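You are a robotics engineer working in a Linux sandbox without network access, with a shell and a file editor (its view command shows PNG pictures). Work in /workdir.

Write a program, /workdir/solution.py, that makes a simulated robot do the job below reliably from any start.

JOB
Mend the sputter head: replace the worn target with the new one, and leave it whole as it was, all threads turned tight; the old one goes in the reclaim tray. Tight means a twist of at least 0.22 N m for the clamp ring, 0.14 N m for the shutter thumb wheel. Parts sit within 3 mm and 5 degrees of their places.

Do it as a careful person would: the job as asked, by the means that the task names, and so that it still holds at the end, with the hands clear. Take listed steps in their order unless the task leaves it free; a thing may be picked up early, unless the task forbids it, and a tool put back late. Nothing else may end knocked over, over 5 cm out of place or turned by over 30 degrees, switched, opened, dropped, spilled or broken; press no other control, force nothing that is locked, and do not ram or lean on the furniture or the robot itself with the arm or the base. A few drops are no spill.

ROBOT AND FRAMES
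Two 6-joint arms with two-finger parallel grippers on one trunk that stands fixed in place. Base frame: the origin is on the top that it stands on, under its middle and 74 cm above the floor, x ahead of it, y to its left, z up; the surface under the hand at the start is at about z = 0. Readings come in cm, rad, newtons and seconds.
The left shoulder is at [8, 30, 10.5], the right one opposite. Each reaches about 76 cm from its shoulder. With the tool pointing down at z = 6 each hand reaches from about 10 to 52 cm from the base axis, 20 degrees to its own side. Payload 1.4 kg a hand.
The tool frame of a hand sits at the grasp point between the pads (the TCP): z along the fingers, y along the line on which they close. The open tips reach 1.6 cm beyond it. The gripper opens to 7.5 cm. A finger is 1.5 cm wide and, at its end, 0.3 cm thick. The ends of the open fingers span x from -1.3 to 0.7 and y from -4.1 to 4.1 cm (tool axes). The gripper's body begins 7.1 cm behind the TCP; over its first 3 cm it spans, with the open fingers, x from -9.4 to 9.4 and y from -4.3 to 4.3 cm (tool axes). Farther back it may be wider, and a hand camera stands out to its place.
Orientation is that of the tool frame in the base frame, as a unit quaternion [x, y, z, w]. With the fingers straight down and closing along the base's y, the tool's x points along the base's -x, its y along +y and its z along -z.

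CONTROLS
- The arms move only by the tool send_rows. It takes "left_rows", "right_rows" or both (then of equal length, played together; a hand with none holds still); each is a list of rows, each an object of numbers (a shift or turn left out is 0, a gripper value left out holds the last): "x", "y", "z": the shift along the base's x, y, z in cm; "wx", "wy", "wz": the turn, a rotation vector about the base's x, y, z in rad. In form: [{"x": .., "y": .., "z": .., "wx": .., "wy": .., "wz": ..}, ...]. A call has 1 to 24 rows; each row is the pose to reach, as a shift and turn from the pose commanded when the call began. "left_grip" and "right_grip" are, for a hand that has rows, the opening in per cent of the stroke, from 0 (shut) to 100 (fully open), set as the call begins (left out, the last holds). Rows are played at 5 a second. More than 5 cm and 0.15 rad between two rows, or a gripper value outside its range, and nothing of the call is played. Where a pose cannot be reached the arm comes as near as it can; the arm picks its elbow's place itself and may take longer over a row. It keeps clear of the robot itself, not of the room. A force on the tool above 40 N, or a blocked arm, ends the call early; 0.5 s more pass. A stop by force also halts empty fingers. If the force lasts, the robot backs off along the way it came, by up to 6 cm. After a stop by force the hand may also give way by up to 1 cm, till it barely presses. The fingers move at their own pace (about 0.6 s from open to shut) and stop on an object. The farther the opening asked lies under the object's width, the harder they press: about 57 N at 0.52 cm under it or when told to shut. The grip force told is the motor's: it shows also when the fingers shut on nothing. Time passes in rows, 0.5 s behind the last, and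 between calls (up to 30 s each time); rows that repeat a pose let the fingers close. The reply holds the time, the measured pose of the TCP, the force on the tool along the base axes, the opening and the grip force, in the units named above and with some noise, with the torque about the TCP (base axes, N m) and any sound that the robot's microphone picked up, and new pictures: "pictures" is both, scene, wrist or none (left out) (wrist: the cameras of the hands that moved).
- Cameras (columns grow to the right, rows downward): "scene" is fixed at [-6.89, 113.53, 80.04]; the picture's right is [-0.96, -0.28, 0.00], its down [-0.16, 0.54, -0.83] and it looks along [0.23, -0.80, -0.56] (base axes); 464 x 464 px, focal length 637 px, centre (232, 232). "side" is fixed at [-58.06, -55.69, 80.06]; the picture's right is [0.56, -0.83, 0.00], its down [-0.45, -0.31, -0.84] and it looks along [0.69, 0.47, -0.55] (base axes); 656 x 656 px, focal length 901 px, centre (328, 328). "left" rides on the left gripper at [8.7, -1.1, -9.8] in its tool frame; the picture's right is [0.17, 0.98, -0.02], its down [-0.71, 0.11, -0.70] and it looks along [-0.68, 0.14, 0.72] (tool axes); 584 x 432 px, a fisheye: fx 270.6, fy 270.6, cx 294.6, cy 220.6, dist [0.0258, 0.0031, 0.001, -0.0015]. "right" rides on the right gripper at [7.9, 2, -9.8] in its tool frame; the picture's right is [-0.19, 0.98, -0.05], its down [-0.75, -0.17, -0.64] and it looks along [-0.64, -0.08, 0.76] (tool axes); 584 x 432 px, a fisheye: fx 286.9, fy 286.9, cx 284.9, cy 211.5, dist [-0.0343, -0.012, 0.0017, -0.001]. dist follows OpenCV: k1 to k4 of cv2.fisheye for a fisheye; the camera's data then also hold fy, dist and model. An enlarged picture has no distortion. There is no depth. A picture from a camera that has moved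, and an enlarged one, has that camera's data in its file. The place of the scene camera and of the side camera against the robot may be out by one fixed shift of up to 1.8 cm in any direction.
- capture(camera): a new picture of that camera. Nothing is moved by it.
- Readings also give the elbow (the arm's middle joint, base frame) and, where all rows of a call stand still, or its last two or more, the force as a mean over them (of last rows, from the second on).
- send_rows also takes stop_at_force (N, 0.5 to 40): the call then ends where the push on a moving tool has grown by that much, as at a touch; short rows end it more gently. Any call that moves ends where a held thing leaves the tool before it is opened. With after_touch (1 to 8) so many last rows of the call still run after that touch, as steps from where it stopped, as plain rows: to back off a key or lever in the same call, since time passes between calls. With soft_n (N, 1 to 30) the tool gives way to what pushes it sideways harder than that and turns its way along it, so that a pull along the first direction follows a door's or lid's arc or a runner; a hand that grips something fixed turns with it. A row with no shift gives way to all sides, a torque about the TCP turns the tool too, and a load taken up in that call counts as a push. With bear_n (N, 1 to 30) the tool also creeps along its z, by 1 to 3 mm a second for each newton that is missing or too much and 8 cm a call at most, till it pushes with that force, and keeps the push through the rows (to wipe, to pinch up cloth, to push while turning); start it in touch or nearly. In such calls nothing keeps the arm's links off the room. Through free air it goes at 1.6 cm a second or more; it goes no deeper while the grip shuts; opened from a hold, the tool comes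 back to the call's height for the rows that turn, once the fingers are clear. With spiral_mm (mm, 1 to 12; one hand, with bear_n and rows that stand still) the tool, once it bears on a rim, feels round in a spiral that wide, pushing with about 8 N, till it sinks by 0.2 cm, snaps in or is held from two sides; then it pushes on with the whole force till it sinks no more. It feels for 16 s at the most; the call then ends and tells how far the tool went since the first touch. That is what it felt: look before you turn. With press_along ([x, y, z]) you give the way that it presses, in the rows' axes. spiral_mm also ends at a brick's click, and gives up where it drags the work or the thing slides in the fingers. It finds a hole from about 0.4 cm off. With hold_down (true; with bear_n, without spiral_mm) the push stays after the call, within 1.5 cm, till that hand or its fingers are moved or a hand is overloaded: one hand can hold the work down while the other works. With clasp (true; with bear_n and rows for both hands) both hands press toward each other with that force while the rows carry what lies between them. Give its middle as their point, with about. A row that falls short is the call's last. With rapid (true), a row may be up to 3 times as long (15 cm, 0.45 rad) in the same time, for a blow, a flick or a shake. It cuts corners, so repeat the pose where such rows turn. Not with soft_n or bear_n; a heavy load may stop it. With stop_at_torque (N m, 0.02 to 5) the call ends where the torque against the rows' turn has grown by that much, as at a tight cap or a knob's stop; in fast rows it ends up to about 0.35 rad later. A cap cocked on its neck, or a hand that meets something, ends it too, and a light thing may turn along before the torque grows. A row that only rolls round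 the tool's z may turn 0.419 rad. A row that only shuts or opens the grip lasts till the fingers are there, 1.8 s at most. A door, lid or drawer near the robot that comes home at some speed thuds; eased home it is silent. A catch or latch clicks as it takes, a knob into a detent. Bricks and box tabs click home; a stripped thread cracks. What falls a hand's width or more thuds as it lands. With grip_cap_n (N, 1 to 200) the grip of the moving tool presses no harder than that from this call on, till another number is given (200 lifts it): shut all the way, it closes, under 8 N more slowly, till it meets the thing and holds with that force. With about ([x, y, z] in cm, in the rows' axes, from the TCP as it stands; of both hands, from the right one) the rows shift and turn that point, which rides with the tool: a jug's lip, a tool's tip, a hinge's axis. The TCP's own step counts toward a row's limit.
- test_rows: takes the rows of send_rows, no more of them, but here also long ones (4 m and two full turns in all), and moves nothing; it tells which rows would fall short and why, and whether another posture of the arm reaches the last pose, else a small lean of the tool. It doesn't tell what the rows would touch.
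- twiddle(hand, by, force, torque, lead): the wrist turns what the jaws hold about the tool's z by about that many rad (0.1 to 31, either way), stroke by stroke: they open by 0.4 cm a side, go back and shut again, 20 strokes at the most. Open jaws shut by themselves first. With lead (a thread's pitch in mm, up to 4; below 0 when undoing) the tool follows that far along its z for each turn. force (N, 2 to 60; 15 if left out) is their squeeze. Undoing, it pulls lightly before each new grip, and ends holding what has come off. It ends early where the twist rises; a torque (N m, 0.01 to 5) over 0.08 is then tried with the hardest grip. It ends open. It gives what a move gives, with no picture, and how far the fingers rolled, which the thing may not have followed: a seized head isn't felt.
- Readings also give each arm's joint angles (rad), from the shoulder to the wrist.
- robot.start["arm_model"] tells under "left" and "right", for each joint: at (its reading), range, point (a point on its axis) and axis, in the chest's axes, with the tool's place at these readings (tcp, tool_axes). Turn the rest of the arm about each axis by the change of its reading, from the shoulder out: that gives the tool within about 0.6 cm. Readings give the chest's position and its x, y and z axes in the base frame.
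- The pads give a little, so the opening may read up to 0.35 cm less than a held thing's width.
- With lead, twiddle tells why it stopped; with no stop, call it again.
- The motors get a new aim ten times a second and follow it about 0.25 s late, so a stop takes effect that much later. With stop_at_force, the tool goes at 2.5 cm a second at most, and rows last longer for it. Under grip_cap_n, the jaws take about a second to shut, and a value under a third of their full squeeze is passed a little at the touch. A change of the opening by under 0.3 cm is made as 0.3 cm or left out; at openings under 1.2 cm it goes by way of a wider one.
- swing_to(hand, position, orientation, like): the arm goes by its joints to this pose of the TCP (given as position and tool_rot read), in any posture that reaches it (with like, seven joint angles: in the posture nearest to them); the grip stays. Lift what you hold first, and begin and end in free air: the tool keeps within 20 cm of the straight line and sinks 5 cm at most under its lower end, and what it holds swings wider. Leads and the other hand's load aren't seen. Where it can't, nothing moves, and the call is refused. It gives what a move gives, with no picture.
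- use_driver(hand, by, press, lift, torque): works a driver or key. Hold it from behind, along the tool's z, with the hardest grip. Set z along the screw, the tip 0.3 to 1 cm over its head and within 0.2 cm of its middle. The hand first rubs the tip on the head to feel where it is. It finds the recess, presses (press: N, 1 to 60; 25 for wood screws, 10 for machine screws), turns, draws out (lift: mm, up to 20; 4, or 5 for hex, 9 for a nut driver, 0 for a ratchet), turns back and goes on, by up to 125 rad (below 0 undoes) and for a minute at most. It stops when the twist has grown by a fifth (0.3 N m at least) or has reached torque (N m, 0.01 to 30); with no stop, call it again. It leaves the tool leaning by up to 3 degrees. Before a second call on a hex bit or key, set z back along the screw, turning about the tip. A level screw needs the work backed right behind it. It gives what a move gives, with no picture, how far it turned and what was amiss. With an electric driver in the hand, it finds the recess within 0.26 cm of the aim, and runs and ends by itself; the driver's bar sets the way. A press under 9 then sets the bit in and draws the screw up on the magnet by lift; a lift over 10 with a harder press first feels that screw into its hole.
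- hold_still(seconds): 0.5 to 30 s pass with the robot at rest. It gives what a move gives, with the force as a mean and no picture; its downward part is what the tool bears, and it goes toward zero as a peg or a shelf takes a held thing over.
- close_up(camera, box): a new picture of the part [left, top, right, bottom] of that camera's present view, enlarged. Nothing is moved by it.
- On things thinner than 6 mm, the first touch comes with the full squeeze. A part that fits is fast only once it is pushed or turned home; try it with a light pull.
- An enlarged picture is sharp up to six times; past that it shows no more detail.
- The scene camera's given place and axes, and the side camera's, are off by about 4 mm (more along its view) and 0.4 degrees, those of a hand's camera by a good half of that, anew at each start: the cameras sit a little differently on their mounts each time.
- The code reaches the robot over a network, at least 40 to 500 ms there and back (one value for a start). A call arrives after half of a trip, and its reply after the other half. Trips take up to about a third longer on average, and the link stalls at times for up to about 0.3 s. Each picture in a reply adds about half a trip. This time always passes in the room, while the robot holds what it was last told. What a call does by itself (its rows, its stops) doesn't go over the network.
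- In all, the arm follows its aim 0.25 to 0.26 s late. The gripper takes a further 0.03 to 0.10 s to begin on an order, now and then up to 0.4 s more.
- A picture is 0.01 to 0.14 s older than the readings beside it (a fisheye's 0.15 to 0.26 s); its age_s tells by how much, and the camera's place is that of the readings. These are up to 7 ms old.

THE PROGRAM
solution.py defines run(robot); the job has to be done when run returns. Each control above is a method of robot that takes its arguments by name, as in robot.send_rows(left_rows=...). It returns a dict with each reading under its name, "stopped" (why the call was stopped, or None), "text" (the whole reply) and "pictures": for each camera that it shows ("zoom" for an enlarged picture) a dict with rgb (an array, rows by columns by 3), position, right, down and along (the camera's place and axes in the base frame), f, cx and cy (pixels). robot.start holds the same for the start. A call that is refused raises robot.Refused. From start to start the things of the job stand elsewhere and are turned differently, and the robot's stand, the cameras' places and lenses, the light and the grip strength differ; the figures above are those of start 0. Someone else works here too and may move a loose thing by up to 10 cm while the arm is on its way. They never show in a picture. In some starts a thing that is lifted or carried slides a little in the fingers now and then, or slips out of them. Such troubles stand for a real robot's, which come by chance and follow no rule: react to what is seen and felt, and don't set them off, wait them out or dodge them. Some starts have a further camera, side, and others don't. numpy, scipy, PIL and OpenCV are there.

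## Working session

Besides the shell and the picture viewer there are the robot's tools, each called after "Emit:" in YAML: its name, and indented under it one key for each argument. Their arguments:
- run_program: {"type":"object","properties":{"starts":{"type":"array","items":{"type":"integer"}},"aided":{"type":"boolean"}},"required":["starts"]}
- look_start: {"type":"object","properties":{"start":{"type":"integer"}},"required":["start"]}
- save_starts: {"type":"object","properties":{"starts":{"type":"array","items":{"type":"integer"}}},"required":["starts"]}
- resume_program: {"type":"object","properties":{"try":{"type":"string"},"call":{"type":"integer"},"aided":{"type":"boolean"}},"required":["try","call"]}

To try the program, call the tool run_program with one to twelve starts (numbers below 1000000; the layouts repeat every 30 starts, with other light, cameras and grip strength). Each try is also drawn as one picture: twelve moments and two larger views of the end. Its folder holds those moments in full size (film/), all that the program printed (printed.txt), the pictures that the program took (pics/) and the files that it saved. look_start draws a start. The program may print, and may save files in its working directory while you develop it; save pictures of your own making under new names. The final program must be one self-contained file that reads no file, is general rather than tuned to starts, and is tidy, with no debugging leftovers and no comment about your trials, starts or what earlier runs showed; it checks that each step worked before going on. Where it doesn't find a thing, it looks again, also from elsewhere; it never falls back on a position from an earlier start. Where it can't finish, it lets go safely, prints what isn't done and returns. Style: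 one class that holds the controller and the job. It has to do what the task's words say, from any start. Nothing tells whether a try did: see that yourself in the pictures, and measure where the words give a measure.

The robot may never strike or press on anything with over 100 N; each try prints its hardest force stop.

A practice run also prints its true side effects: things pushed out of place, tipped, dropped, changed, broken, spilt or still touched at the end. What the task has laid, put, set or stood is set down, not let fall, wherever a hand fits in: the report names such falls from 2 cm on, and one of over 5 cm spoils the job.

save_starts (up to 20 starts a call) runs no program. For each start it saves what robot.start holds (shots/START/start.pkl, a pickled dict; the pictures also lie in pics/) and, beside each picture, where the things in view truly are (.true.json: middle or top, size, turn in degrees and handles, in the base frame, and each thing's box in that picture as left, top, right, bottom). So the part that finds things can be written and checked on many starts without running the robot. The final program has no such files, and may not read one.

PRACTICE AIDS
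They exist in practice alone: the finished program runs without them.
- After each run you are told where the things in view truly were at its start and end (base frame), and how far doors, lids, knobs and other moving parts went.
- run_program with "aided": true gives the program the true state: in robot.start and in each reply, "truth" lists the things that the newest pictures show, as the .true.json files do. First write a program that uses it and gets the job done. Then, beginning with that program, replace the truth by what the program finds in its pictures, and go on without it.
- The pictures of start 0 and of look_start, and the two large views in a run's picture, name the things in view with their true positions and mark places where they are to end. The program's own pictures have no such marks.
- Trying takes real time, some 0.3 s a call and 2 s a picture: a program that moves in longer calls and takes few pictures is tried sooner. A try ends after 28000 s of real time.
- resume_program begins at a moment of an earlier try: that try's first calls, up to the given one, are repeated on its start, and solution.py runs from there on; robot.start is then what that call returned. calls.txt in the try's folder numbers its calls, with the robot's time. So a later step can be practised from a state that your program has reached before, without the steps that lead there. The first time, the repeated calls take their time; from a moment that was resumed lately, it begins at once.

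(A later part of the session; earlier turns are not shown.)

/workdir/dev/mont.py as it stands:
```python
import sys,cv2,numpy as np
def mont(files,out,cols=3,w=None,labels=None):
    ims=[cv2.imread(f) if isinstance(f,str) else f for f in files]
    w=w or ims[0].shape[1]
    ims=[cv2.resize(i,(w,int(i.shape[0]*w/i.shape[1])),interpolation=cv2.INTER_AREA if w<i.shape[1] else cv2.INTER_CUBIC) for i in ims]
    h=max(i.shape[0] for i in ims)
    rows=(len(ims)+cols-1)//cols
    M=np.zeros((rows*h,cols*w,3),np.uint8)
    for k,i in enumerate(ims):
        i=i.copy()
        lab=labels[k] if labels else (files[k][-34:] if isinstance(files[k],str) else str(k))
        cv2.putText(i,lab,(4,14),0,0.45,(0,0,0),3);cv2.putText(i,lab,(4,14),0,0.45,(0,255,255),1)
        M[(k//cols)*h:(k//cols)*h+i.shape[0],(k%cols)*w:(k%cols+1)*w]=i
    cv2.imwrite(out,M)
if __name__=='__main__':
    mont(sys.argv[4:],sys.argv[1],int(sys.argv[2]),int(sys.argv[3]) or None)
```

```bash
cd /workdir; ls runs/003_start15 runs/003_start15/*/; cut -c1-700 runs/003_start15/printed.txt | grep -v "^left_\|^right_\|^chest"; cat runs/003_start15/calls.txt; python3 dev/mont.py v/a.jpg 3 640 $(ls runs/003_start15/pics/*zoom*.png | head -6)
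```

```text
runs/003_start15:
calls.txt
film
film.png
pics
printed.txt
solution.py

runs/003_start15/film/:
00_0s.png
01_0s.png
02_0s.png
03_0s.png
04_0s.png
05_0s.png
06_4s.png
07_4s.png
08_4s.png
09_4s.png
10_4s.png
11_4s.png

runs/003_start15/pics/:
000_left.json
000_left.png
000_right.json
000_right.png
000_scene.json
000_scene.png
000_side.json
000_side.png
001_zoom.json
001_zoom.png
002_zoom.json
002_zoom.png
003_zoom.json
003_zoom.png
004_zoom.json
004_zoom.png
005_zoom.json
005_zoom.png
006_zoom.json
006_zoom.png
007_zoom.json
007_zoom.png
008_zoom.json
008_zoom.png
['stopped', 'text', 't', 'left_position', 'left_tool_rot', 'left_wrist_force', 'left_ft_torque', 'left_finger_gap', 'left_grasp_force', 'left_joint angles', 'left_elbow', 'right_position', 'right_tool_rot', 'right_wrist_force', 'right_ft_torque', 'right_finger_gap', 'right_grasp_force', 'right_joint angles', 'right_elbow', 'chest position', 'chest axes', 'truth', 'pictures', 'arm_model'] ['Refused', '__class__', '__copy__', '__deepcopy__', '__delattr__', '__dict__', '__dir__', '__doc__', '__eq__', '__firstlineno__', '__format__', '__ge__', '__getattr__', '__getattribute__', '__getstate__', '__gt__', '__hash__', '__init__', '__init_subclass__', '__le__', '__lt__', '__module__', '__ne__', '__n
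[{'name': 'head flange', 'centre': [21.4, -4.0, 6.2], 'size': [15.4, 15.4, 12.8], 'yaw': -162.0, 'tilt': 0, 'foot_top_z': [-0.2, 12.6]}, {'name': 'new target', 'centre': [14.7, 18.9, 0.5], 'size': [3.3, 3.3, 1.3], 'yaw': 83.0, 'tilt': 0, 'foot_top_z': [-0.2, 1.1]}, {'name': 'aperture ring', 'centre': [21.4, -4.0, 7.3], 'size': [4.9, 4.9, 1.5], 'yaw': -162.0, 'tilt': 0, 'foot_top_z': [6.5, 8.0]}, {'name': 'shutter', 'centre': [19.1, -4.7, 9.2], 'size': [10.0, 5.3, 1.6], 'yaw': -162.0, 'tilt': 2, 'foot_top_z': [8.3, 10.2]}, {'name': 'friction collar', 'centre': [15.4, -5.9, 10.6], 'size': [2.4, 2.3, 0.9], 'yaw': -162.0, 'tilt': 1, 'foot_top_z': [10.1, 11.1]}, {'name': 'cathode shield', 'centre
3.20 times; it has an f, cx and cy of its own {'position': array([-35.2 ,  40.14,  58.03]), 'right': array([-0.5838, -0.8119,  0.    ]), 'down': array([-0.4176,  0.3002, -0.8576]), 'along': array([ 0.6963, -0.5007, -0.5143]), 'f': 2039.7, 'cx': 169.6, 'cy': 59.2, 'age_s': 0.095, 'rgb': (464, 464, 3)}
5.96 times; it has an f, cx and cy of its own {'position': array([-81.22,  77.52, 104.95]), 'right': array([-0.5729, -0.8196,  0.    ]), 'down': array([-0.4569,  0.3193, -0.8302]), 'along': array([ 0.6805, -0.4757, -0.5574]), 'f': 5374.3, 'cx': 65.6, 'cy': 35.8, 'age_s': 0.101, 'rgb': (656, 656, 3)}
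2.54 times; it has an f, cx and cy of its own {'position': array([31.2 , 27.77, 20.69]), 'right': array([-0.1759,  0.9791,  0.1022]), 'down': array([0.7881, 0.0779, 0.6105]), 'along': array([ 0.5898,  0.1878, -0.7853]), 'f': 681.6, 'cx': 210.2, 'cy': 329.7, 'age_s': 0.226, 'rgb': (584, 584, 3)}
0.67 times; it has an f, cx and cy of its own {'position': array([31.2 , 27.77, 20.69]), 'right': array([-0.1759,  0.9791,  0.1022]), 'down': array([0.7881, 0.0779, 0.6105]), 'along': array([ 0.5898,  0.1878, -0.7853]), 'f': 180.1, 'cx': 197.7, 'cy': 386.0, 'age_s': 0.248, 'rgb': (584, 584, 3)}
['stopped', 'text', '0.67 times; it has an f, cx and cy of its own', 'truth', 'pictures']
{'stopped': None, 'text': 't: 3.6\nleft_position: [39.7, 29.63, 10.41]\nleft_tool_rot: [0.0, 1.0, -0.003, -0.012]\nleft_wrist_force: [0.1, 0.8, 0.1]\nleft_mean force: [-0.08, -0.34, 0.08]\nleft_ft_torque: [0.01, -0.01, -0.03]\nleft_finger_gap: 7.5\nleft_grasp_force: 0.1\nleft_joint angles: [0.007, 0.449, 0.0, 1.36, 1.356, 1.566, 0.007]\nleft_elbow: [19.49, 29.89, 34.3]\nright_position: [39.87, -29.62, 11.61]\nright_tool_rot: [-0.001, 1.0, 0.003, -0.016]\nright_wrist_force: [0.0, -0.6, -0.2]\nright_mean force: [-0.18, 0.22, 0.01]\nright_ft_torque: [0.0, -0.02, -0.01]\nright_finger_gap: 7.5\nright_grasp_force: 0.1\nright_joint angles: [0.009, 0.464, 0.0, 1.292, 1.417, 1.566, 0.007]\nright_elbo
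1 0.2 s close_up
2 0.5 s close_up
3 0.8 s close_up
4 1.1 s close_up
5 1.4 s close_up
6 1.7 s close_up
7 2.0 s close_up
8 2.3 s close_up
9 3.6 s hold_still
```

View /workdir/v/a.jpg

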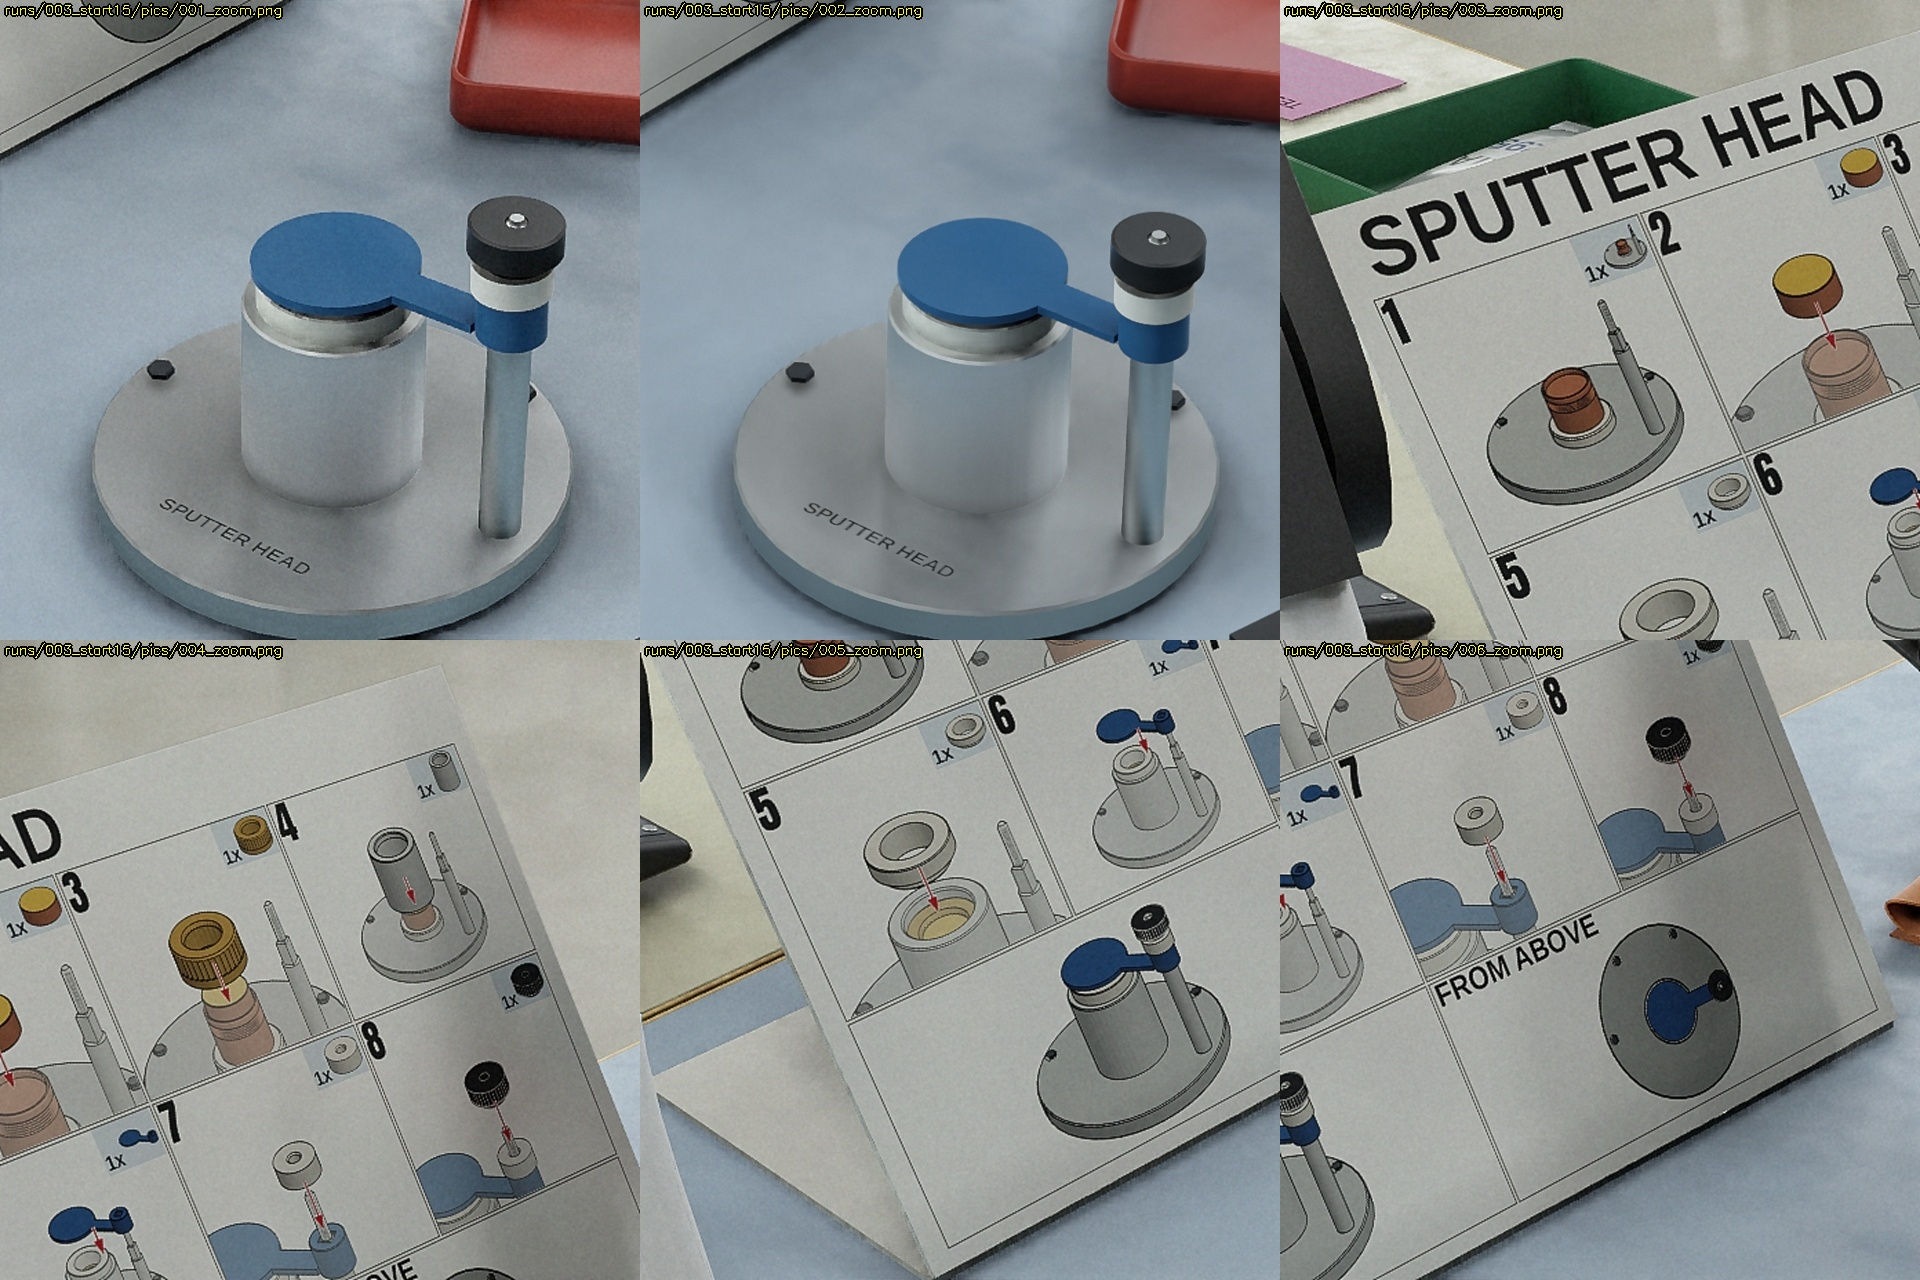

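```bash
cd /workdir && cat > dev/kin.py <<'E'
import numpy as np, pickle
from scipy.spatial.transform import Rotation as Rot
def zero_model(m):
    idx=[0,1,3,4,5,6]
    at=np.array(m['at'])[idx]; P=np.array(m['point'],float)[idx]; A=np.array(m['axis'],float)[idx]
    A/=np.linalg.norm(A,axis=1)[:,None]
    tcp=np.array(m['tcp'],float); R=np.array(m['tool_axes'],float).T
    ref=np.array([0,0,np.pi/2,np.pi/2,np.pi/2,0])
    for i in range(6):
        Q=Rot.from_rotvec(A[i]*(ref[i]-at[i])).as_matrix()
        P[i+1:]=(P[i+1:]-P[i])@Q.T+P[i]; A[i+1:]=A[i+1:]@Q.T
        tcp=Q@(tcp-P[i])+P[i]; R=Q@R
    return P,A,tcp,R
if __name__=='__main__':
    np.set_printoptions(precision=3,suppress=True)
    for h in('left','right'):
        Z=[zero_model(pickle.load(open(f'shots/{s}/start.pkl','rb'))['arm_model'][h]) for s in range(30)]
        for k in range(4):
            a=np.array([z[k] for z in Z]); print(h,k,a.mean(0),a.std(0).max())
    for s in range(30):
        d=pickle.load(open(f'shots/{s}/start.pkl','rb'))
        o=[]
        for h in('left','right'):
            p=d['pictures'][h]; R=Rot.from_quat(d[h+'_tool_rot']).as_matrix()
            o+= [R.T@(p['position']-d[h+'_position']), R.T@p['along'],p['f']]
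        print(s,d['chest position'],*o)
E
python3 dev/kin.py
```

```text
left 0 [[ 6.    30.    -4.09 ]
 [ 8.    29.996 -0.   ]
 [ 7.999 29.998 26.403]
 [32.498 29.998 32.403]
 [36.449 30.    25.004]
 [32.498 30.    21.473]] 0.003917280141295989
left 1 [[ 0.  0. -1.]
 [ 0.  1.  0.]
 [ 0.  1. -0.]
 [ 0.  1. -0.]
 [ 1.  0.  0.]
 [ 0. -0.  1.]] 0.0001199722957523157
left 2 [28.098 29.999  8.374] 0.0036025399003285176
left 3 [[-1. -0. -0.]
 [-0.  1.  0.]
 [ 0.  0. -1.]] 0.00011997150799342516
right 0 [[  6.    -30.     -4.09 ]
 [  8.    -29.996   0.   ]
 [  7.999 -29.997  26.404]
 [ 32.499 -29.998  32.403]
 [ 36.449 -30.     25.004]
 [ 32.499 -30.     21.473]] 0.004166085557463413
right 1 [[ 0.  0.  1.]
 [ 0.  1.  0.]
 [ 0.  1. -0.]
 [ 0.  1. -0.]
 [-1.  0.  0.]
 [-0. -0. -1.]] 0.00010703620466231669
right 2 [ 28.097 -29.999   8.372] 0.003689707579985659
right 3 [[-1.  0. -0.]
 [-0.  1. -0.]
 [ 0. -0. -1.]] 0.0001001482015436311
0 [0.03, 0.01, 10.51] [ 8.801 -1.12  -9.939] [-0.684  0.137  0.716] 270.6 [ 7.907  2.076 -9.809] [-0.641 -0.082  0.763] 286.9
1 [-0.01, -0.02, 10.49] [ 7.687 -1.48  -9.771] [-0.643  0.148  0.752] 277.6 [ 8.295  1.349 -9.717] [-0.58  -0.188  0.792] 271.8
2 [-0.01, -0.01, 10.51] [ 8.59  -1.65  -9.887] [-0.689  0.093  0.719] 274.8 [ 8.498  1.68  -9.778] [-0.612 -0.09   0.786] 265.3
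3 [0.01, -0.0, 10.51] [ 8.38  -1.76  -9.848] [-0.621  0.121  0.774] 279.3 [  7.94    1.741 -10.039] [-0.64  -0.159  0.752] 252.5
4 [0.02, 0.01, 10.5] [ 8.083 -2.218 -9.571] [-0.57   0.153  0.807] 263.5 [ 7.804  1.599 -9.591] [-0.631 -0.119  0.767] 271.1
5 [-0.0, -0.0, 10.51] [ 7.872 -1.248 -9.581] [-0.573  0.188  0.798] 261.3 [ 8.57   2.207 -9.969] [-0.609 -0.178  0.773] 263.7
6 [0.0, 0.01, 10.51] [ 8.475 -1.567 -9.833] [-0.626  0.151  0.765] 284.9 [ 7.957  2.164 -9.841] [-0.643 -0.086  0.761] 266.1
7 [-0.01, 0.01, 10.5] [ 7.897 -1.919 -9.777] [-0.655  0.076  0.752] 273.2 [ 7.625  1.183 -9.555] [-0.597 -0.083  0.798] 285.8
8 [0.0, -0.0, 10.49] [ 8.305 -1.666 -9.819] [-0.675  0.077  0.734] 255.9 [ 7.545  1.729 -9.479] [-0.7   -0.155  0.697] 264.1
9 [-0.0, -0.0, 10.5] [  8.049  -2.107 -10.043] [-0.59   0.151  0.793] 268.5 [ 8.019  2.004 -9.709] [-0.653 -0.164  0.739] 258.9
10 [0.01, 0.0, 10.5] [ 8.051 -1.104 -9.633] [-0.656  0.093  0.749] 279.6 [ 8.133  2.1   -9.992] [-0.579 -0.173  0.797] 273.8
11 [0.01, 0.01, 10.5] [  8.301  -1.42  -10.068] [-0.622  0.116  0.775] 267.6 [ 7.543  1.389 -9.672] [-0.603 -0.064  0.796] 248.4
12 [-0.01, -0.02, 10.5] [  7.937  -1.512 -10.034] [-0.665  0.184  0.724] 262.0 [ 8.106  1.641 -9.984] [-0.588 -0.126  0.799] 261.7
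13 [0.01, 0.01, 10.5] [ 8.127 -1.326 -9.885] [-0.645  0.15   0.749] 272.1 [ 7.715  1.855 -9.83 ] [-0.683 -0.18   0.707] 282.8
14 [-0.01, 0.01, 10.51] [ 8.141 -2.    -9.956] [-0.695  0.144  0.705] 276.0 [ 7.562  1.752 -9.626] [-0.682 -0.147  0.717] 264.3
15 [0.01, -0.0, 10.5] [  8.744  -1.921 -10.062] [-0.608  0.193  0.77 ] 268.2 [ 7.424  1.892 -9.496] [-0.57  -0.186  0.8  ] 255.6
16 [0.03, 0.0, 10.5] [ 8.472 -1.166 -9.668] [-0.69   0.111  0.715] 267.0 [ 8.181  2.284 -9.467] [-0.666 -0.093  0.74 ] 280.1
17 [-0.01, 0.0, 10.49] [ 8.072 -1.954 -9.836] [-0.688  0.207  0.696] 270.3 [ 8.056  1.225 -9.689] [-0.594 -0.078  0.8  ] 260.1
18 [-0.0, -0.0, 10.5] [ 8.117 -2.079 -9.78 ] [-0.6    0.131  0.789] 260.4 [ 7.625  1.86  -9.543] [-0.67  -0.198  0.715] 263.2
19 [0.0, 0.0, 10.5] [ 7.74  -2.041 -9.556] [-0.684  0.206  0.7  ] 281.4 [ 8.336  1.791 -9.921] [-0.608 -0.18   0.774] 267.4
20 [-0.0, -0.0, 10.49] [ 8.094 -1.699 -9.667] [-0.663  0.174  0.728] 278.6 [ 7.926  1.163 -9.517] [-0.595 -0.195  0.78 ] 262.3
21 [0.0, 0.01, 10.51] [  8.343  -2.201 -10.086] [-0.662  0.195  0.724] 255.2 [ 8.39   1.203 -9.796] [-0.585 -0.186  0.789] 287.2
22 [0.02, 0.01, 10.49] [ 8.291 -1.074 -9.55 ] [-0.707  0.111  0.699] 280.3 [ 7.998  1.294 -9.581] [-0.626 -0.189  0.756] 287.9
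23 [0.0, 0.0, 10.51] [ 7.91  -1.21  -9.934] [-0.564  0.183  0.805] 272.4 [  8.251   2.301 -10.042] [-0.669 -0.114  0.735] 259.8
24 [-0.0, -0.01, 10.5] [  8.063  -1.341 -10.067] [-0.569  0.157  0.807] 266.6 [ 8.437  1.954 -9.935] [-0.582 -0.188  0.791] 293.0
25 [0.0, -0.0, 10.49] [ 8.426 -1.504 -9.953] [-0.674  0.173  0.718] 266.3 [ 7.959  2.071 -9.762] [-0.646 -0.091  0.758] 260.2
26 [0.02, -0.01, 10.48] [ 8.421 -2.12  -9.932] [-0.574  0.149  0.805] 266.9 [ 7.88   1.534 -9.759] [-0.689 -0.188  0.699] 274.1
27 [0.0, -0.0, 10.49] [ 7.791 -2.05  -9.964] [-0.677  0.164  0.718] 265.6 [ 8.148  1.7   -9.785] [-0.621 -0.156  0.768] 265.7
28 [-0.02, 0.0, 10.51] [ 8.554 -1.276 -9.727] [-0.579  0.113  0.807] 262.8 [ 7.682  1.209 -9.624] [-0.617 -0.134  0.775] 276.4
29 [0.0, 0.01, 10.49] [ 7.98  -1.765 -9.62 ] [-0.627  0.148  0.765] 282.9 [ 8.396  1.505 -9.535] [-0.605 -0.085  0.792] 256.9
```

```bash
cd /workdir && cat > solution.py <<'E'
import numpy as np, pickle, os, sys
from scipy.spatial.transform import Rotation as Rot
DOWN=np.diag([-1.,1,-1])
def Rz(a): return Rot.from_rotvec([0,0,a]).as_matrix()
def run(robot):
    print(os.getcwd(), os.path.exists('/workdir/dev/kin.py'), os.cpu_count())
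    s=robot.start
    log=[]
    h='left'
    cp=np.array(s[h+'_position']); cR=Rot.from_quat(s[h+'_tool_rot']).as_matrix()
    def go(p,R,hold=0,pic=None,tag='',step=3.0):
        nonlocal cp,cR
        d=np.array(p)-cp; w=Rot.from_matrix(R@cR.T).as_rotvec()
        n=int(max(1,np.ceil(np.linalg.norm(d)/step),np.ceil(np.linalg.norm(w)/0.13)))
        rows=[dict(zip(('x','y','z','wx','wy','wz'),map(float,np.r_[d,w]*min(1,(i+1)/n)))) for i in range(n+hold)]
        kw={'pictures':pic} if pic else {}
        r=robot.send_rows(left_rows=rows,**kw)
        cp=np.array(p,float);cR=R
        log.append((tag,cp.copy(),cR.copy(),r))
        if r['stopped']: print('STOP',r['stopped'])
        return r
    go(cp,cR,tag='still')
    go([35,30,16],DOWN,tag='up')
    T=np.array([29.6,11.6,16.])
    for a in (0,-0.6,-1.2,-1.8,-2.4,-1.2,0,0.6,1.2,0.0):
        r=go(T,Rz(a)@DOWN,pic='wrist',tag='roll',hold=1)
    print(r['text'])
    for i in range(3):
        r=robot.hold_still(seconds=2); log.append(('wait',cp.copy(),cR.copy(),r))
    for ax in range(3):
        e=np.eye(3)[ax]
        for k in list(range(1,7))+list(range(5,-7,-1))+list(range(-5,1)):
            go(T-[0,0,0.5]+e*0.2*k,DOWN,tag='ax%d'%ax)
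    r=go(T-[0,0,1.5],DOWN,pic='both',tag='low')
    log.append(('z',0,0,robot.close_up(camera='left',box=[150,40,410,300])))
    pickle.dump((s,log),open('log.pkl','wb'))
E
```

```text
(no output)
```

Emit:
run_program:
  starts: [0]

```text
start 0: the program ran to its end; ended at 88 s after 89 calls; force stops 0; side effects: none; picture: runs/004_start0/film.png
truly, at the start (base frame, cm): head flange middle [26.0, 16.2, 6.0], turned -52.0 degrees; new target middle [27.0, 47.1, 1.4], turned -43.0 degrees; aperture ring middle [26.0, 16.2, 7.0], turned -52.0 degrees; shutter middle [27.4, 14.5, 8.8], turned -52.0 degrees; friction collar middle [29.6, 11.7, 10.1], turned -52.0 degrees; cathode shield middle [26.0, 16.2, 4.1], turned -52.0 degrees; shutter thumb wheel middle [29.6, 11.6, 11.2], turned -52.0 degrees; spu scrap top [21.7, -12.3, 0.4], turned -79.0 degrees; orange duster middle [36.6, -24.6, 2.1], its own corners [[35.8, -22.5, 0.1], [34.6, -33.4, 0.3], [32.1, -17.9, 1.1], [40.2, -14.6, 0.1]], 18% lying open; leaflet middle [49.2, 16.6, 13.1], turned -103.0 degrees; spares board middle [31.5, 46.9, 0.4], turned -105.0 degrees; reclaim tray middle [21.7, -12.3, 1.2], turned -79.0 degrees; jar lid middle [68.4, -8.4, 8.0], turned 54.0 degrees; sample jar middle [68.4, -8.4, 4.2], turned 54.0 degrees; code reader book-in key middle [79.2, 13.8, 2.9], slid to -0.0 (shut 0.0, open 0.3)
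truly, at the end (base frame, cm): head flange middle [26.0, 16.2, 6.0], turned -52.0 degrees; new target middle [27.0, 47.1, 1.4], turned -43.0 degrees; aperture ring middle [26.0, 16.2, 7.0], turned -52.0 degrees; shutter middle [27.4, 14.5, 8.8], turned -52.0 degrees; friction collar middle [29.6, 11.7, 10.1], turned -52.0 degrees; cathode shield middle [26.0, 16.2, 4.1], turned -52.0 degrees; shutter thumb wheel middle [29.6, 11.6, 11.2], turned -52.0 degrees; spu scrap top [21.7, -12.3, 0.4], turned -79.0 degrees; orange duster middle [36.6, -24.6, 2.1], its own corners [[35.8, -22.5, 0.1], [34.6, -33.4, 0.3], [32.1, -17.9, 1.1], [40.2, -14.6, 0.1]], 18% lying open; leaflet middle [49.2, 16.6, 13.1], turned -103.0 degrees; reclaim tray middle [21.7, -12.3, 1.2], turned -79.0 degrees; jar lid middle [68.4, -8.4, 8.0], turned 54.0 degrees; sample jar middle [68.4, -8.4, 4.2], turned 54.0 degrees; spares board middle [31.5, 46.9, 0.4], turned -105.0 degrees
truly, parts that move: code reader book-in key slides from 0 (shut) to 3 (open) mm: -0 at the start, -0 to -0 on the way, -0 at the end
/workdir/runs/004_start0 True 2
t: 23.5
left_position: [29.56, 11.76, 16.04]
left_tool_rot: [-0.003, 1.0, -0.002, 0.004]
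left_wrist_force: [-0.8, 0.7, -1.0]
left_ft_torque: [-0.03, -0.01, 0.03]
left_finger_gap: 7.49
left_grasp_force: 0.1
left_joint angles: [0.578, 0.241, 0.0, 1.412, 1.482, 1.573, 0.583]
left_elbow: [12.98, 25.49, 36.11]
right_position: [39.68, -29.63, 11.77]
right_tool_rot: [-0.003, 1.0, 0.003, -0.02]
right_wrist_force: [0.3, -1.4, -0.3]
right_ft_torque: [0.02, -0.01, -0.01]
right_finger_gap: 7.49
right_grasp_force: 0.0
right_joint angles: [0.009, 0.466, 0.0, 1.286, 1.429, 1.564, 0.0]
right_elbow: [19.8, -29.91, 34.1]
left joints allow a turn about the tool's z of: [2.793, -1.396]
chest position: [0.03, 0.01, 10.51]
chest axes: [[1.0, 0.0, 0.0], [0.0, 1.0, 0.0], [0.0, 0.0, 1.0]]
```

```bash
cd /workdir; ls runs/; ls runs/*start0
```

```text
003_start15
004_start0
calls.txt
film
film.png
log.pkl
pics
printed.txt
solution.py
```

```bash
cd /workdir && ls runs/004_start0/pics | head -40 | tr '\n' ' '; python3 dev/mont.py v/a.jpg 3 584 $(ls runs/004_start0/pics/*left.png | sed -n '2,6p;9,10p;12p') $(ls runs/004_start0/pics/*zoom.png); cat > dev/a1.py <<'E'
import pickle,numpy as np,sys
from scipy.spatial.transform import Rotation as Rot
sys.path.insert(0,'dev')
from kin import zero_model
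np.set_printoptions(precision=2,suppress=True,linewidth=200)
s,log=pickle.load(open(sys.argv[1]+'/log.pkl','rb'))
P,A,tcp,R0=zero_model(s['arm_model']['left']); P=P+[0,0,10.5]; tcp=tcp+[0,0,10.5]
ref=np.array([0,0,np.pi/2,np.pi/2,np.pi/2,0])
def fk(q):
    R=np.eye(3);t=np.zeros(3);ps=[];ax=[]
    for i in range(6):
        ps.append(R@P[i]+t);ax.append(R@A[i])
        Q=Rot.from_rotvec(A[i]*(q[i]-ref[i])).as_matrix()
        t=t+R@(P[i]-Q@P[i]);R=R@Q
    p=R@tcp+t
    J=np.array([np.r_[np.cross(a,p-c),a] for a,c in zip(ax,ps)]).T
    return p,R@R0,J
def ik(p,R,q):
    for i in range(20):
        a,B,J=fk(q); q=q+np.linalg.solve(J,np.r_[p-a,Rot.from_matrix(R@B.T).as_rotvec()])
    return q
for tag,cp,cR,r in log:
    if tag=='z':continue
    q=np.array(r['left_joint angles'])[[0,1,3,4,5,6]]
    p=np.array(r['left_position']);R=Rot.from_quat(r['left_tool_rot']).as_matrix()
    qc=ik(cp,cR,q); qm=ik(p,R,q)
    print(tag,r['t'],cp,p-cp,'dq',np.round((qm-qc)*1000).astype(int),'q',np.round(q*1000).astype(int),'fk',fk(q)[0]-p,'F',np.array(r['left_wrist_force']))
E
python3 dev/a1.py runs/004_start0
```

```text
000_left.json 000_left.png 000_right.json 000_right.png 000_scene.json 000_scene.png 000_side.json 000_side.png 003_left.json 003_left.png 004_left.json 004_left.png 006_left.json 006_left.png 007_left.json 007_left.png 008_left.json 008_left.png 010_left.json 010_left.png 011_left.json 011_left.png 013_left.json 013_left.png 014_left.json 014_left.png 015_left.json 015_left.png 103_left.json 103_left.png 103_scene.json 103_scene.png 104_zoom.json 104_zoom.png still 0.8 [39.72 29.68 10.96] [0. 0. 0.] dq [0 0 0 0 0 0] q [   9  450 1337 1379 1569    7] fk [-0.01 -0.04 -0.  ] F [-0.1  0.   0. ]
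up 2.0 [35. 30. 16.] [ 0.25 -0.08 -0.09] dq [  1  13 -13   3  -2   1] q [   2  262 1395 1489 1569    2] fk [-0.   -0.01 -0.05] F [5.5 0.3 2.8]
roll 4.2 [29.6 11.6 16. ] [ 0.07 -0.01 -0.11] dq [-5 -1  6 -8 -8 -5] q [ 576  251 1408 1480 1562  576] fk [-0.02  0.02 -0.02] F [-1.5  1.9 -1.3]
roll 6.0 [29.6 11.6 16. ] [-0.03  0.06  0.06] dq [-2 -2  0  2  0  5] q [ 653  284 1358 1499 1571   59] fk [ 0.01 -0.01 -0.01] F [-1.2  0.9 -1.6]
roll 7.8 [29.6 11.6 16. ] [ 0.09 -0.11 -0.08] dq [  0  11 -10   5  -1   2] q [ 728  276 1375 1497 1569 -468] fk [ 0.01  0.   -0.01] F [ 1.5 -1.6  0.6]
roll 9.6 [29.6 11.6 16. ] [ 0.08 -0.04 -0.05] dq [ -2  12 -11   8  -1   4] q [  785   202  1464  1480  1571 -1007] fk [0.03 0.01 0.04] F [ 0.9 -0.9  1. ]
roll 11.4 [29.6 11.6 16. ] [-0.02  0.01 -0.08] dq [-1  3 -1  1 -3  4] q [  808    98  1587  1461  1569 -1585] fk [ 0.    0.04 -0.02] F [-0.1  1.3 -0.6]
roll 14.2 [29.6 11.6 16. ] [-0.11  0.    0.05] dq [ 3 -7  7 -3  1 -2] q [ 731  257 1395 1487 1571 -475] fk [ 0.01  0.03 -0.07] F [-1.7  1.3 -1.1]
roll 17.0 [29.6 11.6 16. ] [-0.06  0.04 -0.09] dq [ 1  2  1  2  1 -5] q [ 583  255 1401 1491 1571  576] fk [-0.02 -0.01  0.02] F [-0.3  0.8 -0.3]
roll 18.9 [29.6 11.6 16. ] [-0.05 -0.06 -0.11] dq [ 2  7 -4  5  0 -1] q [ 531  182 1492 1477 1571 1127] fk [-0.    0.03  0.  ] F [-0.5 -0.5 -2.1]
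roll 20.7 [29.6 11.6 16. ] [ 0.03  0.02 -0.09] dq [-2  3  1 -1 -1 -3] q [ 515   77 1611 1456 1569 1710] fk [-0.03 -0.02 -0.02] F [ 1.9 -1.1  1.1]
roll 23.5 [29.6 11.6 16. ] [-0.04  0.16  0.04] dq [ -3 -14  14  -9   1   3] q [ 578  241 1412 1482 1573  583] fk [0.   0.03 0.  ] F [-0.8  0.7 -1. ]
wait 26.1 [29.6 11.6 16. ] [-0.04  0.16  0.05] dq [ -3 -14  14  -9   1   3] q [ 578  241 1412 1482 1573  583] fk [ 0.    0.03 -0.01] F [-2.4  1.  -1.1]
wait 28.7 [29.6 11.6 16. ] [-0.04  0.16  0.05] dq [ -3 -14  14  -9   1   3] q [ 578  241 1412 1482 1573  583] fk [ 0.    0.03 -0.01] F [-1.7  0.7 -1.2]
wait 31.2 [29.6 11.6 16. ] [-0.04  0.16  0.05] dq [ -3 -14  14  -9   1   3] q [ 578  241 1412 1482 1573  583] fk [ 0.    0.03 -0.01] F [-1.3  0.8 -0.9]
ax0 32.0 [29.8 11.6 15.5] [0.   0.1  0.21] dq [ -2 -10   3  -2   1   2] q [ 576  246 1417 1468 1573  579] fk [0.02 0.01 0.04] F [-1.8  0.6 -0.5]
ax0 32.8 [30.  11.6 15.5] [-0.09  0.11  0.  ] dq [-1 -7  9 -3  1  3] q [ 574  257 1415 1470 1573  576] fk [-0.01  0.03 -0.01] F [-1.6  1.2 -1.4]
ax0 33.6 [30.2 11.6 15.5] [-0.05  0.    0.13] dq [ 1 -7  3 -2  2  5] q [ 572  262 1403 1471 1573  576] fk [-0.01  0.06 -0.02] F [ 1.8 -2.4  2.4]
ax0 34.4 [30.4 11.6 15.5] [-0.13 -0.06  0.12] dq [ 4 -9  5 -3  2  6] q [ 572  269 1393 1475 1573  574] fk [-0.01  0.05  0.02] F [-2.6  0.9 -1.7]
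ax0 35.1 [30.6 11.6 15.5] [-0.07 -0.03  0.09] dq [ 2 -6  3 -2  0  4] q [ 567  278 1384 1475 1573  569] fk [ 0.01  0.04 -0.01] F [-3.9  1.9 -2.9]
ax0 35.9 [30.8 11.6 15.5] [-0.08  0.06 -0.01] dq [ 1 -8 10 -5  2  3] q [ 562  283 1381 1475 1573  565] fk [-0.01  0.04  0.01] F [-2.7  1.2 -0.7]
ax0 36.7 [30.6 11.6 15.5] [ 0.07 -0.02  0.01] dq [-1 -2  1 -4  0  1] q [ 564  283 1381 1473 1573  565] fk [ 0.04  0.05 -0.02] F [ 1.9 -0.4  0.7]
ax0 37.5 [30.4 11.6 15.5] [ 0.05  0.06 -0.09] dq [-2  3  1  0  1 -2] q [ 567  279 1391 1475 1573  567] fk [-0.02  0.03 -0.01] F [ 1.5 -0.6  0.9]
ax0 38.2 [30.2 11.6 15.5] [0.03 0.13 0.  ] dq [-3 -1  1  1  2 -3] q [ 569  269 1400 1475 1573  569] fk [-0.04  0.03 -0.01] F [ 2.3 -1.3  0.4]
ax0 39.0 [30.  11.6 15.5] [ 0.02  0.14 -0.09] dq [-3  1  3  0  2 -3] q [ 572  264 1410 1471 1573  571] fk [ 0.01  0.01 -0.  ] F [ 1.7 -1.1  0.5]
ax0 39.8 [29.8 11.6 15.5] [ 0.05  0.19 -0.09] dq [-4  1  3  0  2 -4] q [ 572  257 1417 1470 1573  572] fk [0.05 0.04 0.04] F [ 3.6 -1.6  2.6]
ax0 40.6 [29.6 11.6 15.5] [ 0.09  0.14 -0.06] dq [-4  4 -2  2  2 -6] q [ 576  253 1424 1470 1573  576] fk [-0.    0.06 -0.03] F [ 2.9 -1.4  1.7]
ax0 41.4 [29.4 11.6 15.5] [ 0.08  0.03 -0.06] dq [-1  7 -6  4  1 -3] q [ 583  248 1429 1468 1573  581] fk [ 0.01  0.03 -0.  ] F [ 0.5 -0.7  1. ]
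ax0 42.1 [29.2 11.6 15.5] [-0.    0.11 -0.02] dq [-2  3 -2  5  1 -4] q [ 585  239 1440 1468 1573  585] fk [ 0.03  0.04 -0.03] F [ 2.1 -0.7  0.9]
ax0 42.9 [29.  11.6 15.5] [0.02 0.17 0.  ] dq [-4  2 -2  5  1 -6] q [ 588  230 1447 1468 1571  586] fk [-0.02 -0.02  0.05] F [ 2.5 -0.7  0.4]
ax0 43.7 [28.8 11.6 15.5] [ 0.08  0.13 -0.06] dq [-4  5 -3  4  1 -6] q [ 592  227 1456 1463 1571  590] fk [-0.02 -0.04 -0.01] F [ 1.7 -0.8  1.4]
ax0 44.5 [28.6 11.6 15.5] [ 0.11  0.13 -0.09] dq [-5  3  1 -1  1 -3] q [ 593  218 1468 1459 1571  593] fk [-0.04  0.03 -0.01] F [ 5.5 -3.5  3.5]
ax0 45.2 [28.4 11.6 15.5] [ 0.05  0.12 -0.07] dq [-4  1  2  0  1 -4] q [ 599  211 1477 1457 1571  599] fk [-0.03 -0.02 -0.04] F [ 2.  -0.5  1.5]
ax0 46.0 [28.6 11.6 15.5] [-0.09  0.14 -0.07] dq [-2 -4  8 -1  1  0] q [ 597  211 1475 1459 1571  599] fk [-0.06  0.01  0.01] F [-1.7  0.3 -1.5]
ax0 46.8 [28.8 11.6 15.5] [-0.11  0.12 -0.02] dq [-1 -8 10 -4  1  1] q [ 593  215 1468 1457 1571  597] fk [ 0.01  0.01 -0.01] F [-2.8  1.8 -1.1]
ax0 47.6 [29.  11.6 15.5] [-0.09  0.    0.  ] dq [ 2 -7  8 -5  1  4] q [ 593  222 1459 1457 1571  595] fk [-0.02  0.01 -0.02] F [-1.7  0.5 -0.6]
ax0 48.4 [29.2 11.6 15.5] [-0.07  0.08  0.  ] dq [-1 -9 10 -6  1  1] q [ 588  227 1452 1457 1571  590] fk [-0.01 -0.03 -0.01] F [-2.   1.3 -1.5]
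ax0 49.1 [29.4 11.6 15.5] [-0.12  0.    0.01] dq [ 2 -8  9 -5  1  4] q [ 588  234 1443 1459 1573  588] fk [ 0.   -0.01 -0.02] F [-1.6  0.2 -0.5]
ax0 49.9 [29.6 11.6 15.5] [-0.06  0.04  0.  ] dq [-1 -8 10 -7 -1  1] q [ 581  239 1435 1461 1573  583] fk [-0.01  0.06  0.03] F [-5.4  2.9 -4.3]
ax1 50.7 [29.6 11.8 15.5] [0.06 0.   0.07] dq [ 0 -6  3 -6  1  0] q [ 576  239 1435 1459 1573  578] fk [-0.    0.01 -0.04] F [ 1.4 -0.8 -0.6]
ax1 51.5 [29.6 12.  15.5] [ 0.03 -0.09  0.01] dq [ 3 -3  2 -5  2  3] q [ 572  239 1436 1461 1573  574] fk [0.04 0.05 0.  ] F [ 0.6 -1.8 -0.4]
ax1 52.3 [29.6 12.2 15.5] [ 0.07 -0.09 -0.09] dq [ 1  2  1 -4  1  3] q [ 567  239 1442 1461 1573  569] fk [-0.01  0.06 -0.03] F [ 1.7 -1.7  0.2]
ax1 53.0 [29.6 12.4 15.5] [ 0.02 -0.08 -0.09] dq [ 1  2  1 -3  0  3] q [ 562  234 1447 1461 1573  565] fk [0.02 0.06 0.  ] F [ 2.  -2.2  0.4]
ax1 53.8 [29.6 12.6 15.5] [ 0.08 -0.1  -0.08] dq [ 2  5 -3 -1  2  4] q [ 557  232 1450 1461 1573  559] fk [-0.01  0.06 -0.01] F [ 3.8 -4.2  1.9]
ax1 54.6 [29.6 12.8 15.5] [ 0.06  0.   -0.06] dq [ 0  3 -1 -1  2  2] q [ 550  227 1456 1461 1573  552] fk [-0.    0.03 -0.03] F [ 6.  -4.4  3. ]
ax1 55.4 [29.6 12.6 15.5] [ 0.01  0.07 -0.1 ] dq [-2  1  3 -1  1 -2] q [ 555  227 1456 1461 1573  553] fk [-0.04  0.04  0.01] F [ 0.8 -0.6  0.1]
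ax1 56.1 [29.6 12.4 15.5] [ 0.03  0.23 -0.11] dq [-6 -3  9 -4  2 -6] q [ 557  227 1456 1457 1573  555] fk [-0.01 -0.03  0.01] F [-0.4 -0.4 -0.5]
ax1 56.9 [29.6 12.2 15.5] [-0.1   0.2  -0.08] dq [-3 -7 12 -4  2 -3] q [ 564  227 1456 1457 1573  562] fk [-0.    0.01 -0.02] F [-2.2  1.6 -1.5]
ax1 57.7 [29.6 12.  15.5] [-0.05  0.21 -0.07] dq [ -3 -10  14  -8   2  -3] q [ 567  230 1450 1457 1573  567] fk [0.01 0.03 0.02] F [ 2.3 -0.9 -0.1]
ax1 58.5 [29.6 11.8 15.5] [-0.08  0.25 -0.07] dq [ -5 -13  18 -10   0  -5] q [ 572  234 1447 1457 1573  572] fk [ 0.02  0.01 -0.03] F [-0.6  1.2 -0.8]
ax1 59.2 [29.6 11.6 15.5] [-0.05  0.14 -0.02] dq [ -2 -11  13  -9   2  -4] q [ 579  239 1438 1459 1573  578] fk [ 0.    0.04 -0.02] F [-1.8  0.8 -0.2]
ax1 60.0 [29.6 11.4 15.5] [-0.02  0.12  0.08] dq [ -2 -11   9  -7   1  -4] q [ 585  244 1426 1464 1573  583] fk [-0.01  0.01  0.02] F [-1.5  1.8 -1.2]
ax1 60.8 [29.6 11.2 15.5] [-0.04  0.11  0.09] dq [-1 -9  7 -4  2 -3] q [ 590  250 1421 1466 1571  588] fk [-0.03  0.01 -0.04] F [-3.6  4.3 -4. ]
ax1 61.6 [29.6 11.  15.5] [-0.03  0.16  0.  ] dq [-3 -9 10 -6  1 -5] q [ 593  253 1419 1464 1571  593] fk [-0.01  0.    0.  ] F [-1.6  2.6 -1.1]
ax1 62.4 [29.6 10.8 15.5] [-0.05  0.14  0.01] dq [ -2 -11  12  -8   2  -2] q [ 599  258 1414 1466 1571  599] fk [-0.04  0.01 -0.04] F [-1.4  1.3 -0.7]
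ax1 63.1 [29.6 10.6 15.5] [-0.05  0.16  0.01] dq [ -2 -11  13  -8   2  -2] q [ 604  262 1407 1468 1571  604] fk [-0.04 -0.01  0.01] F [-0.4  1.1 -0.6]
ax1 63.9 [29.6 10.4 15.5] [0.01 0.16 0.04] dq [-3 -9  9 -6  2 -3] q [ 607  267 1400 1470 1571  607] fk [-0.06  0.03 -0.01] F [-6.   3.8 -4.4]
ax1 64.7 [29.6 10.6 15.5] [ 0.05 -0.03  0.06] dq [ 1 -6  4 -7  1  1] q [ 606  267 1398 1470 1571  607] fk [-0.05  0.03  0.02] F [ 0.3  1.  -0.7]
ax1 65.5 [29.6 10.8 15.5] [ 0.   -0.08 -0.08] dq [ 2  0  3 -5  1  4] q [ 604  267 1405 1468 1571  604] fk [-0.03 -0.01  0.  ] F [ 2.2 -1.5  1.9]
ax1 66.2 [29.6 11.  15.5] [ 0.03 -0.06 -0.09] dq [ 1  2  1 -3  0  3] q [ 597  265 1408 1468 1571  599] fk [ 0.01 -0.    0.  ] F [ 1.2 -1.8 -0.6]
ax1 67.0 [29.6 11.2 15.5] [ 0.07 -0.01 -0.1 ] dq [-1  4 -1  0  1  1] q [ 592  262 1412 1468 1571  593] fk [-0.01 -0.05  0.01] F [ 1.4 -1.5  0.7]
ax1 67.8 [29.6 11.4 15.5] [ 0.01 -0.05 -0.11] dq [ 1  3  1 -1  1  3] q [ 588  258 1417 1468 1571  590] fk [ 0.02 -0.04  0.03] F [ 1.7 -1.4  1. ]
ax1 68.6 [29.6 11.6 15.5] [ 0.02 -0.04 -0.1 ] dq [ 1  3  0 -1  1  3] q [ 581  253 1424 1468 1573  583] fk [0.02 0.07 0.  ] F [1.7 0.3 0.5]
ax2 69.4 [29.6 11.6 15.7] [-0.08  0.03 -0.28] dq [ 1  3  9 -3  2  3] q [ 583  251 1426 1471 1573  583] fk [-0.02  0.02  0.01] F [ 0.7  0.1 -1. ]
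ax2 70.1 [29.6 11.6 15.9] [-0.02  0.01 -0.26] dq [  1  -2  12 -10   2   3] q [ 581  251 1415 1475 1573  583] fk [0.06 0.02 0.04] F [-0.8  0.7 -0.7]
ax2 70.9 [29.6 11.6 16.1] [-0.03  0.04 -0.2 ] dq [ 0 -2 11 -8  2  2] q [ 581  251 1407 1484 1573  583] fk [ 0.03  0.02 -0.02] F [ 3.  -3.5  1.1]
ax2 71.7 [29.6 11.6 16.3] [-0.06  0.03 -0.24] dq [ 1 -3 14 -9  2  1] q [ 581  251 1400 1492 1573  583] fk [ 0.01  0.05 -0.  ] F [-0.4 -0.8 -1.1]
ax2 72.5 [29.6 11.6 16.5] [ 0.    0.02 -0.09] dq [ 0 -5 10 -9  1  0] q [ 581  251 1384 1501 1573  581] fk [0.04 0.02 0.02] F [-1.5  0.4 -0.4]
ax2 73.3 [29.6 11.6 16.7] [-0.03  0.06 -0.07] dq [ 0 -6 10 -7  2  0] q [ 581  251 1377 1511 1573  581] fk [-0.02  0.03 -0.01] F [-1.8  0.  -1.2]
ax2 74.0 [29.6 11.6 16.5] [0.   0.01 0.08] dq [ 0 -4  1 -2  1  0] q [ 581  251 1379 1508 1573  581] fk [-0.02  0.07 -0.02] F [ 0.7 -0.3  0.9]
ax2 74.8 [29.6 11.6 16.3] [0.   0.05 0.12] dq [-1 -2 -3  3  1 -1] q [ 581  251 1384 1504 1573  581] fk [-0.02  0.03  0.02] F [ 0.3 -1.3  0.6]
ax2 75.6 [29.6 11.6 16.1] [-0.03 -0.01  0.13] dq [ 2 -1 -4  4  1  0] q [ 583  251 1391 1497 1573  581] fk [-0.    0.02  0.04] F [-3.3  1.3 -1.2]
ax2 76.4 [29.6 11.6 15.9] [0.   0.05 0.02] dq [ 0  0 -1  2  2  0] q [ 581  251 1405 1485 1573  581] fk [0.01 0.01 0.01] F [ 1.3 -1.   1.5]
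ax2 77.2 [29.6 11.6 15.7] [ 0.    0.06 -0.03] dq [-1  1  0  2  1 -1] q [ 581  251 1415 1477 1573  581] fk [0.   0.   0.01] F [-3.6  0.9 -3.1]
ax2 77.9 [29.6 11.6 15.5] [ 0.01  0.01 -0.03] dq [ 0  3 -2  2  1  0] q [ 581  251 1422 1470 1573  581] fk [0.01 0.04 0.04] F [-2.1  0.2 -0.8]
ax2 78.7 [29.6 11.6 15.3] [0.01 0.04 0.  ] dq [-1  2 -2  3  1 -1] q [ 581  251 1431 1463 1573  581] fk [-0.    0.02 -0.01] F [-2.2  1.7 -3. ]
ax2 79.5 [29.6 11.6 15.1] [-0.03 -0.07 -0.07] dq [ 3  3 -1  0  1 -1] q [ 585  250 1443 1452 1571  581] fk [-0.05  0.   -0.  ] F [-0.6  0.7 -2. ]
ax2 80.3 [29.6 11.6 14.9] [ 0.02 -0.02 -0.07] dq [ 1  4 -1  1  1 -1] q [ 583  250 1450 1443 1573  581] fk [ 0.01 -0.01  0.01] F [ 1.3 -1.   1. ]
ax2 81.0 [29.6 11.6 14.7] [-0.06  0.03 -0.05] dq [ 1  3 -1  3  1 -1] q [ 583  248 1463 1436 1573  581] fk [-0.01  0.   -0.06] F [ 0.3  0.3 -0.7]
ax2 81.8 [29.6 11.6 14.5] [-0.02 -0.05 -0.01] dq [ 3  2 -2  1  2  1] q [ 583  248 1468 1428 1573  581] fk [ 0.03  0.04 -0.03] F [ 1.  -1.1  0.8]
ax2 82.6 [29.6 11.6 14.3] [-0.02 -0.03 -0.02] dq [ 2  3 -2  2  1  0] q [ 583  246 1478 1419 1573  581] fk [ 0.02  0.02 -0.02] F [ 3.2 -1.9  1. ]
ax2 83.4 [29.6 11.6 14.5] [-0.1  -0.06 -0.14] dq [ 5  2  4 -2  2  1] q [ 585  246 1475 1424 1573  583] fk [ 0.02  0.03 -0.01] F [-1.4  2.2 -3.2]
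ax2 84.2 [29.6 11.6 14.7] [-0.03 -0.02 -0.17] dq [ 1  2  5 -4  1 -1] q [ 583  246 1468 1429 1573  581] fk [ 0.01  0.02 -0.01] F [-0.7  1.  -0.1]
ax2 84.9 [29.6 11.6 14.9] [-0.06  0.01 -0.29] dq [ 1 -1 13 -9  1 -1] q [ 583  246 1466 1433 1573  581] fk [-0.01  0.02 -0.04] F [ 0.6 -0.4 -0.8]
ax2 85.7 [29.6 11.6 15.1] [ 0.04 -0.03 -0.07] dq [ 1  0  2 -4  1  1] q [ 583  246 1447 1445 1573  581] fk [-0.01 -0.   -0.01] F [-2.   0.4 -1.4]
ax2 86.5 [29.6 11.6 15.3] [-0.11  0.   -0.23] dq [ 3 -3 13 -9  2 -1] q [ 585  246 1447 1450 1573  581] fk [ 0.   -0.01 -0.03] F [ 1.7 -2.1 -0.2]
ax2 87.3 [29.6 11.6 15.5] [-0.05  0.01 -0.11] dq [ 1 -4  9 -7  1 -1] q [ 583  246 1433 1461 1573  581] fk [ 0.    0.01 -0.01] F [-1.   0.6 -0.9]
low 88.0 [29.6 11.6 14.5] [0.01 0.03 0.  ] dq [ 0  1 -1  1  2  0] q [ 581  246 1468 1428 1573  581] fk [0.03 0.01 0.01] F [ 0.8  0.2 -0.8]
```

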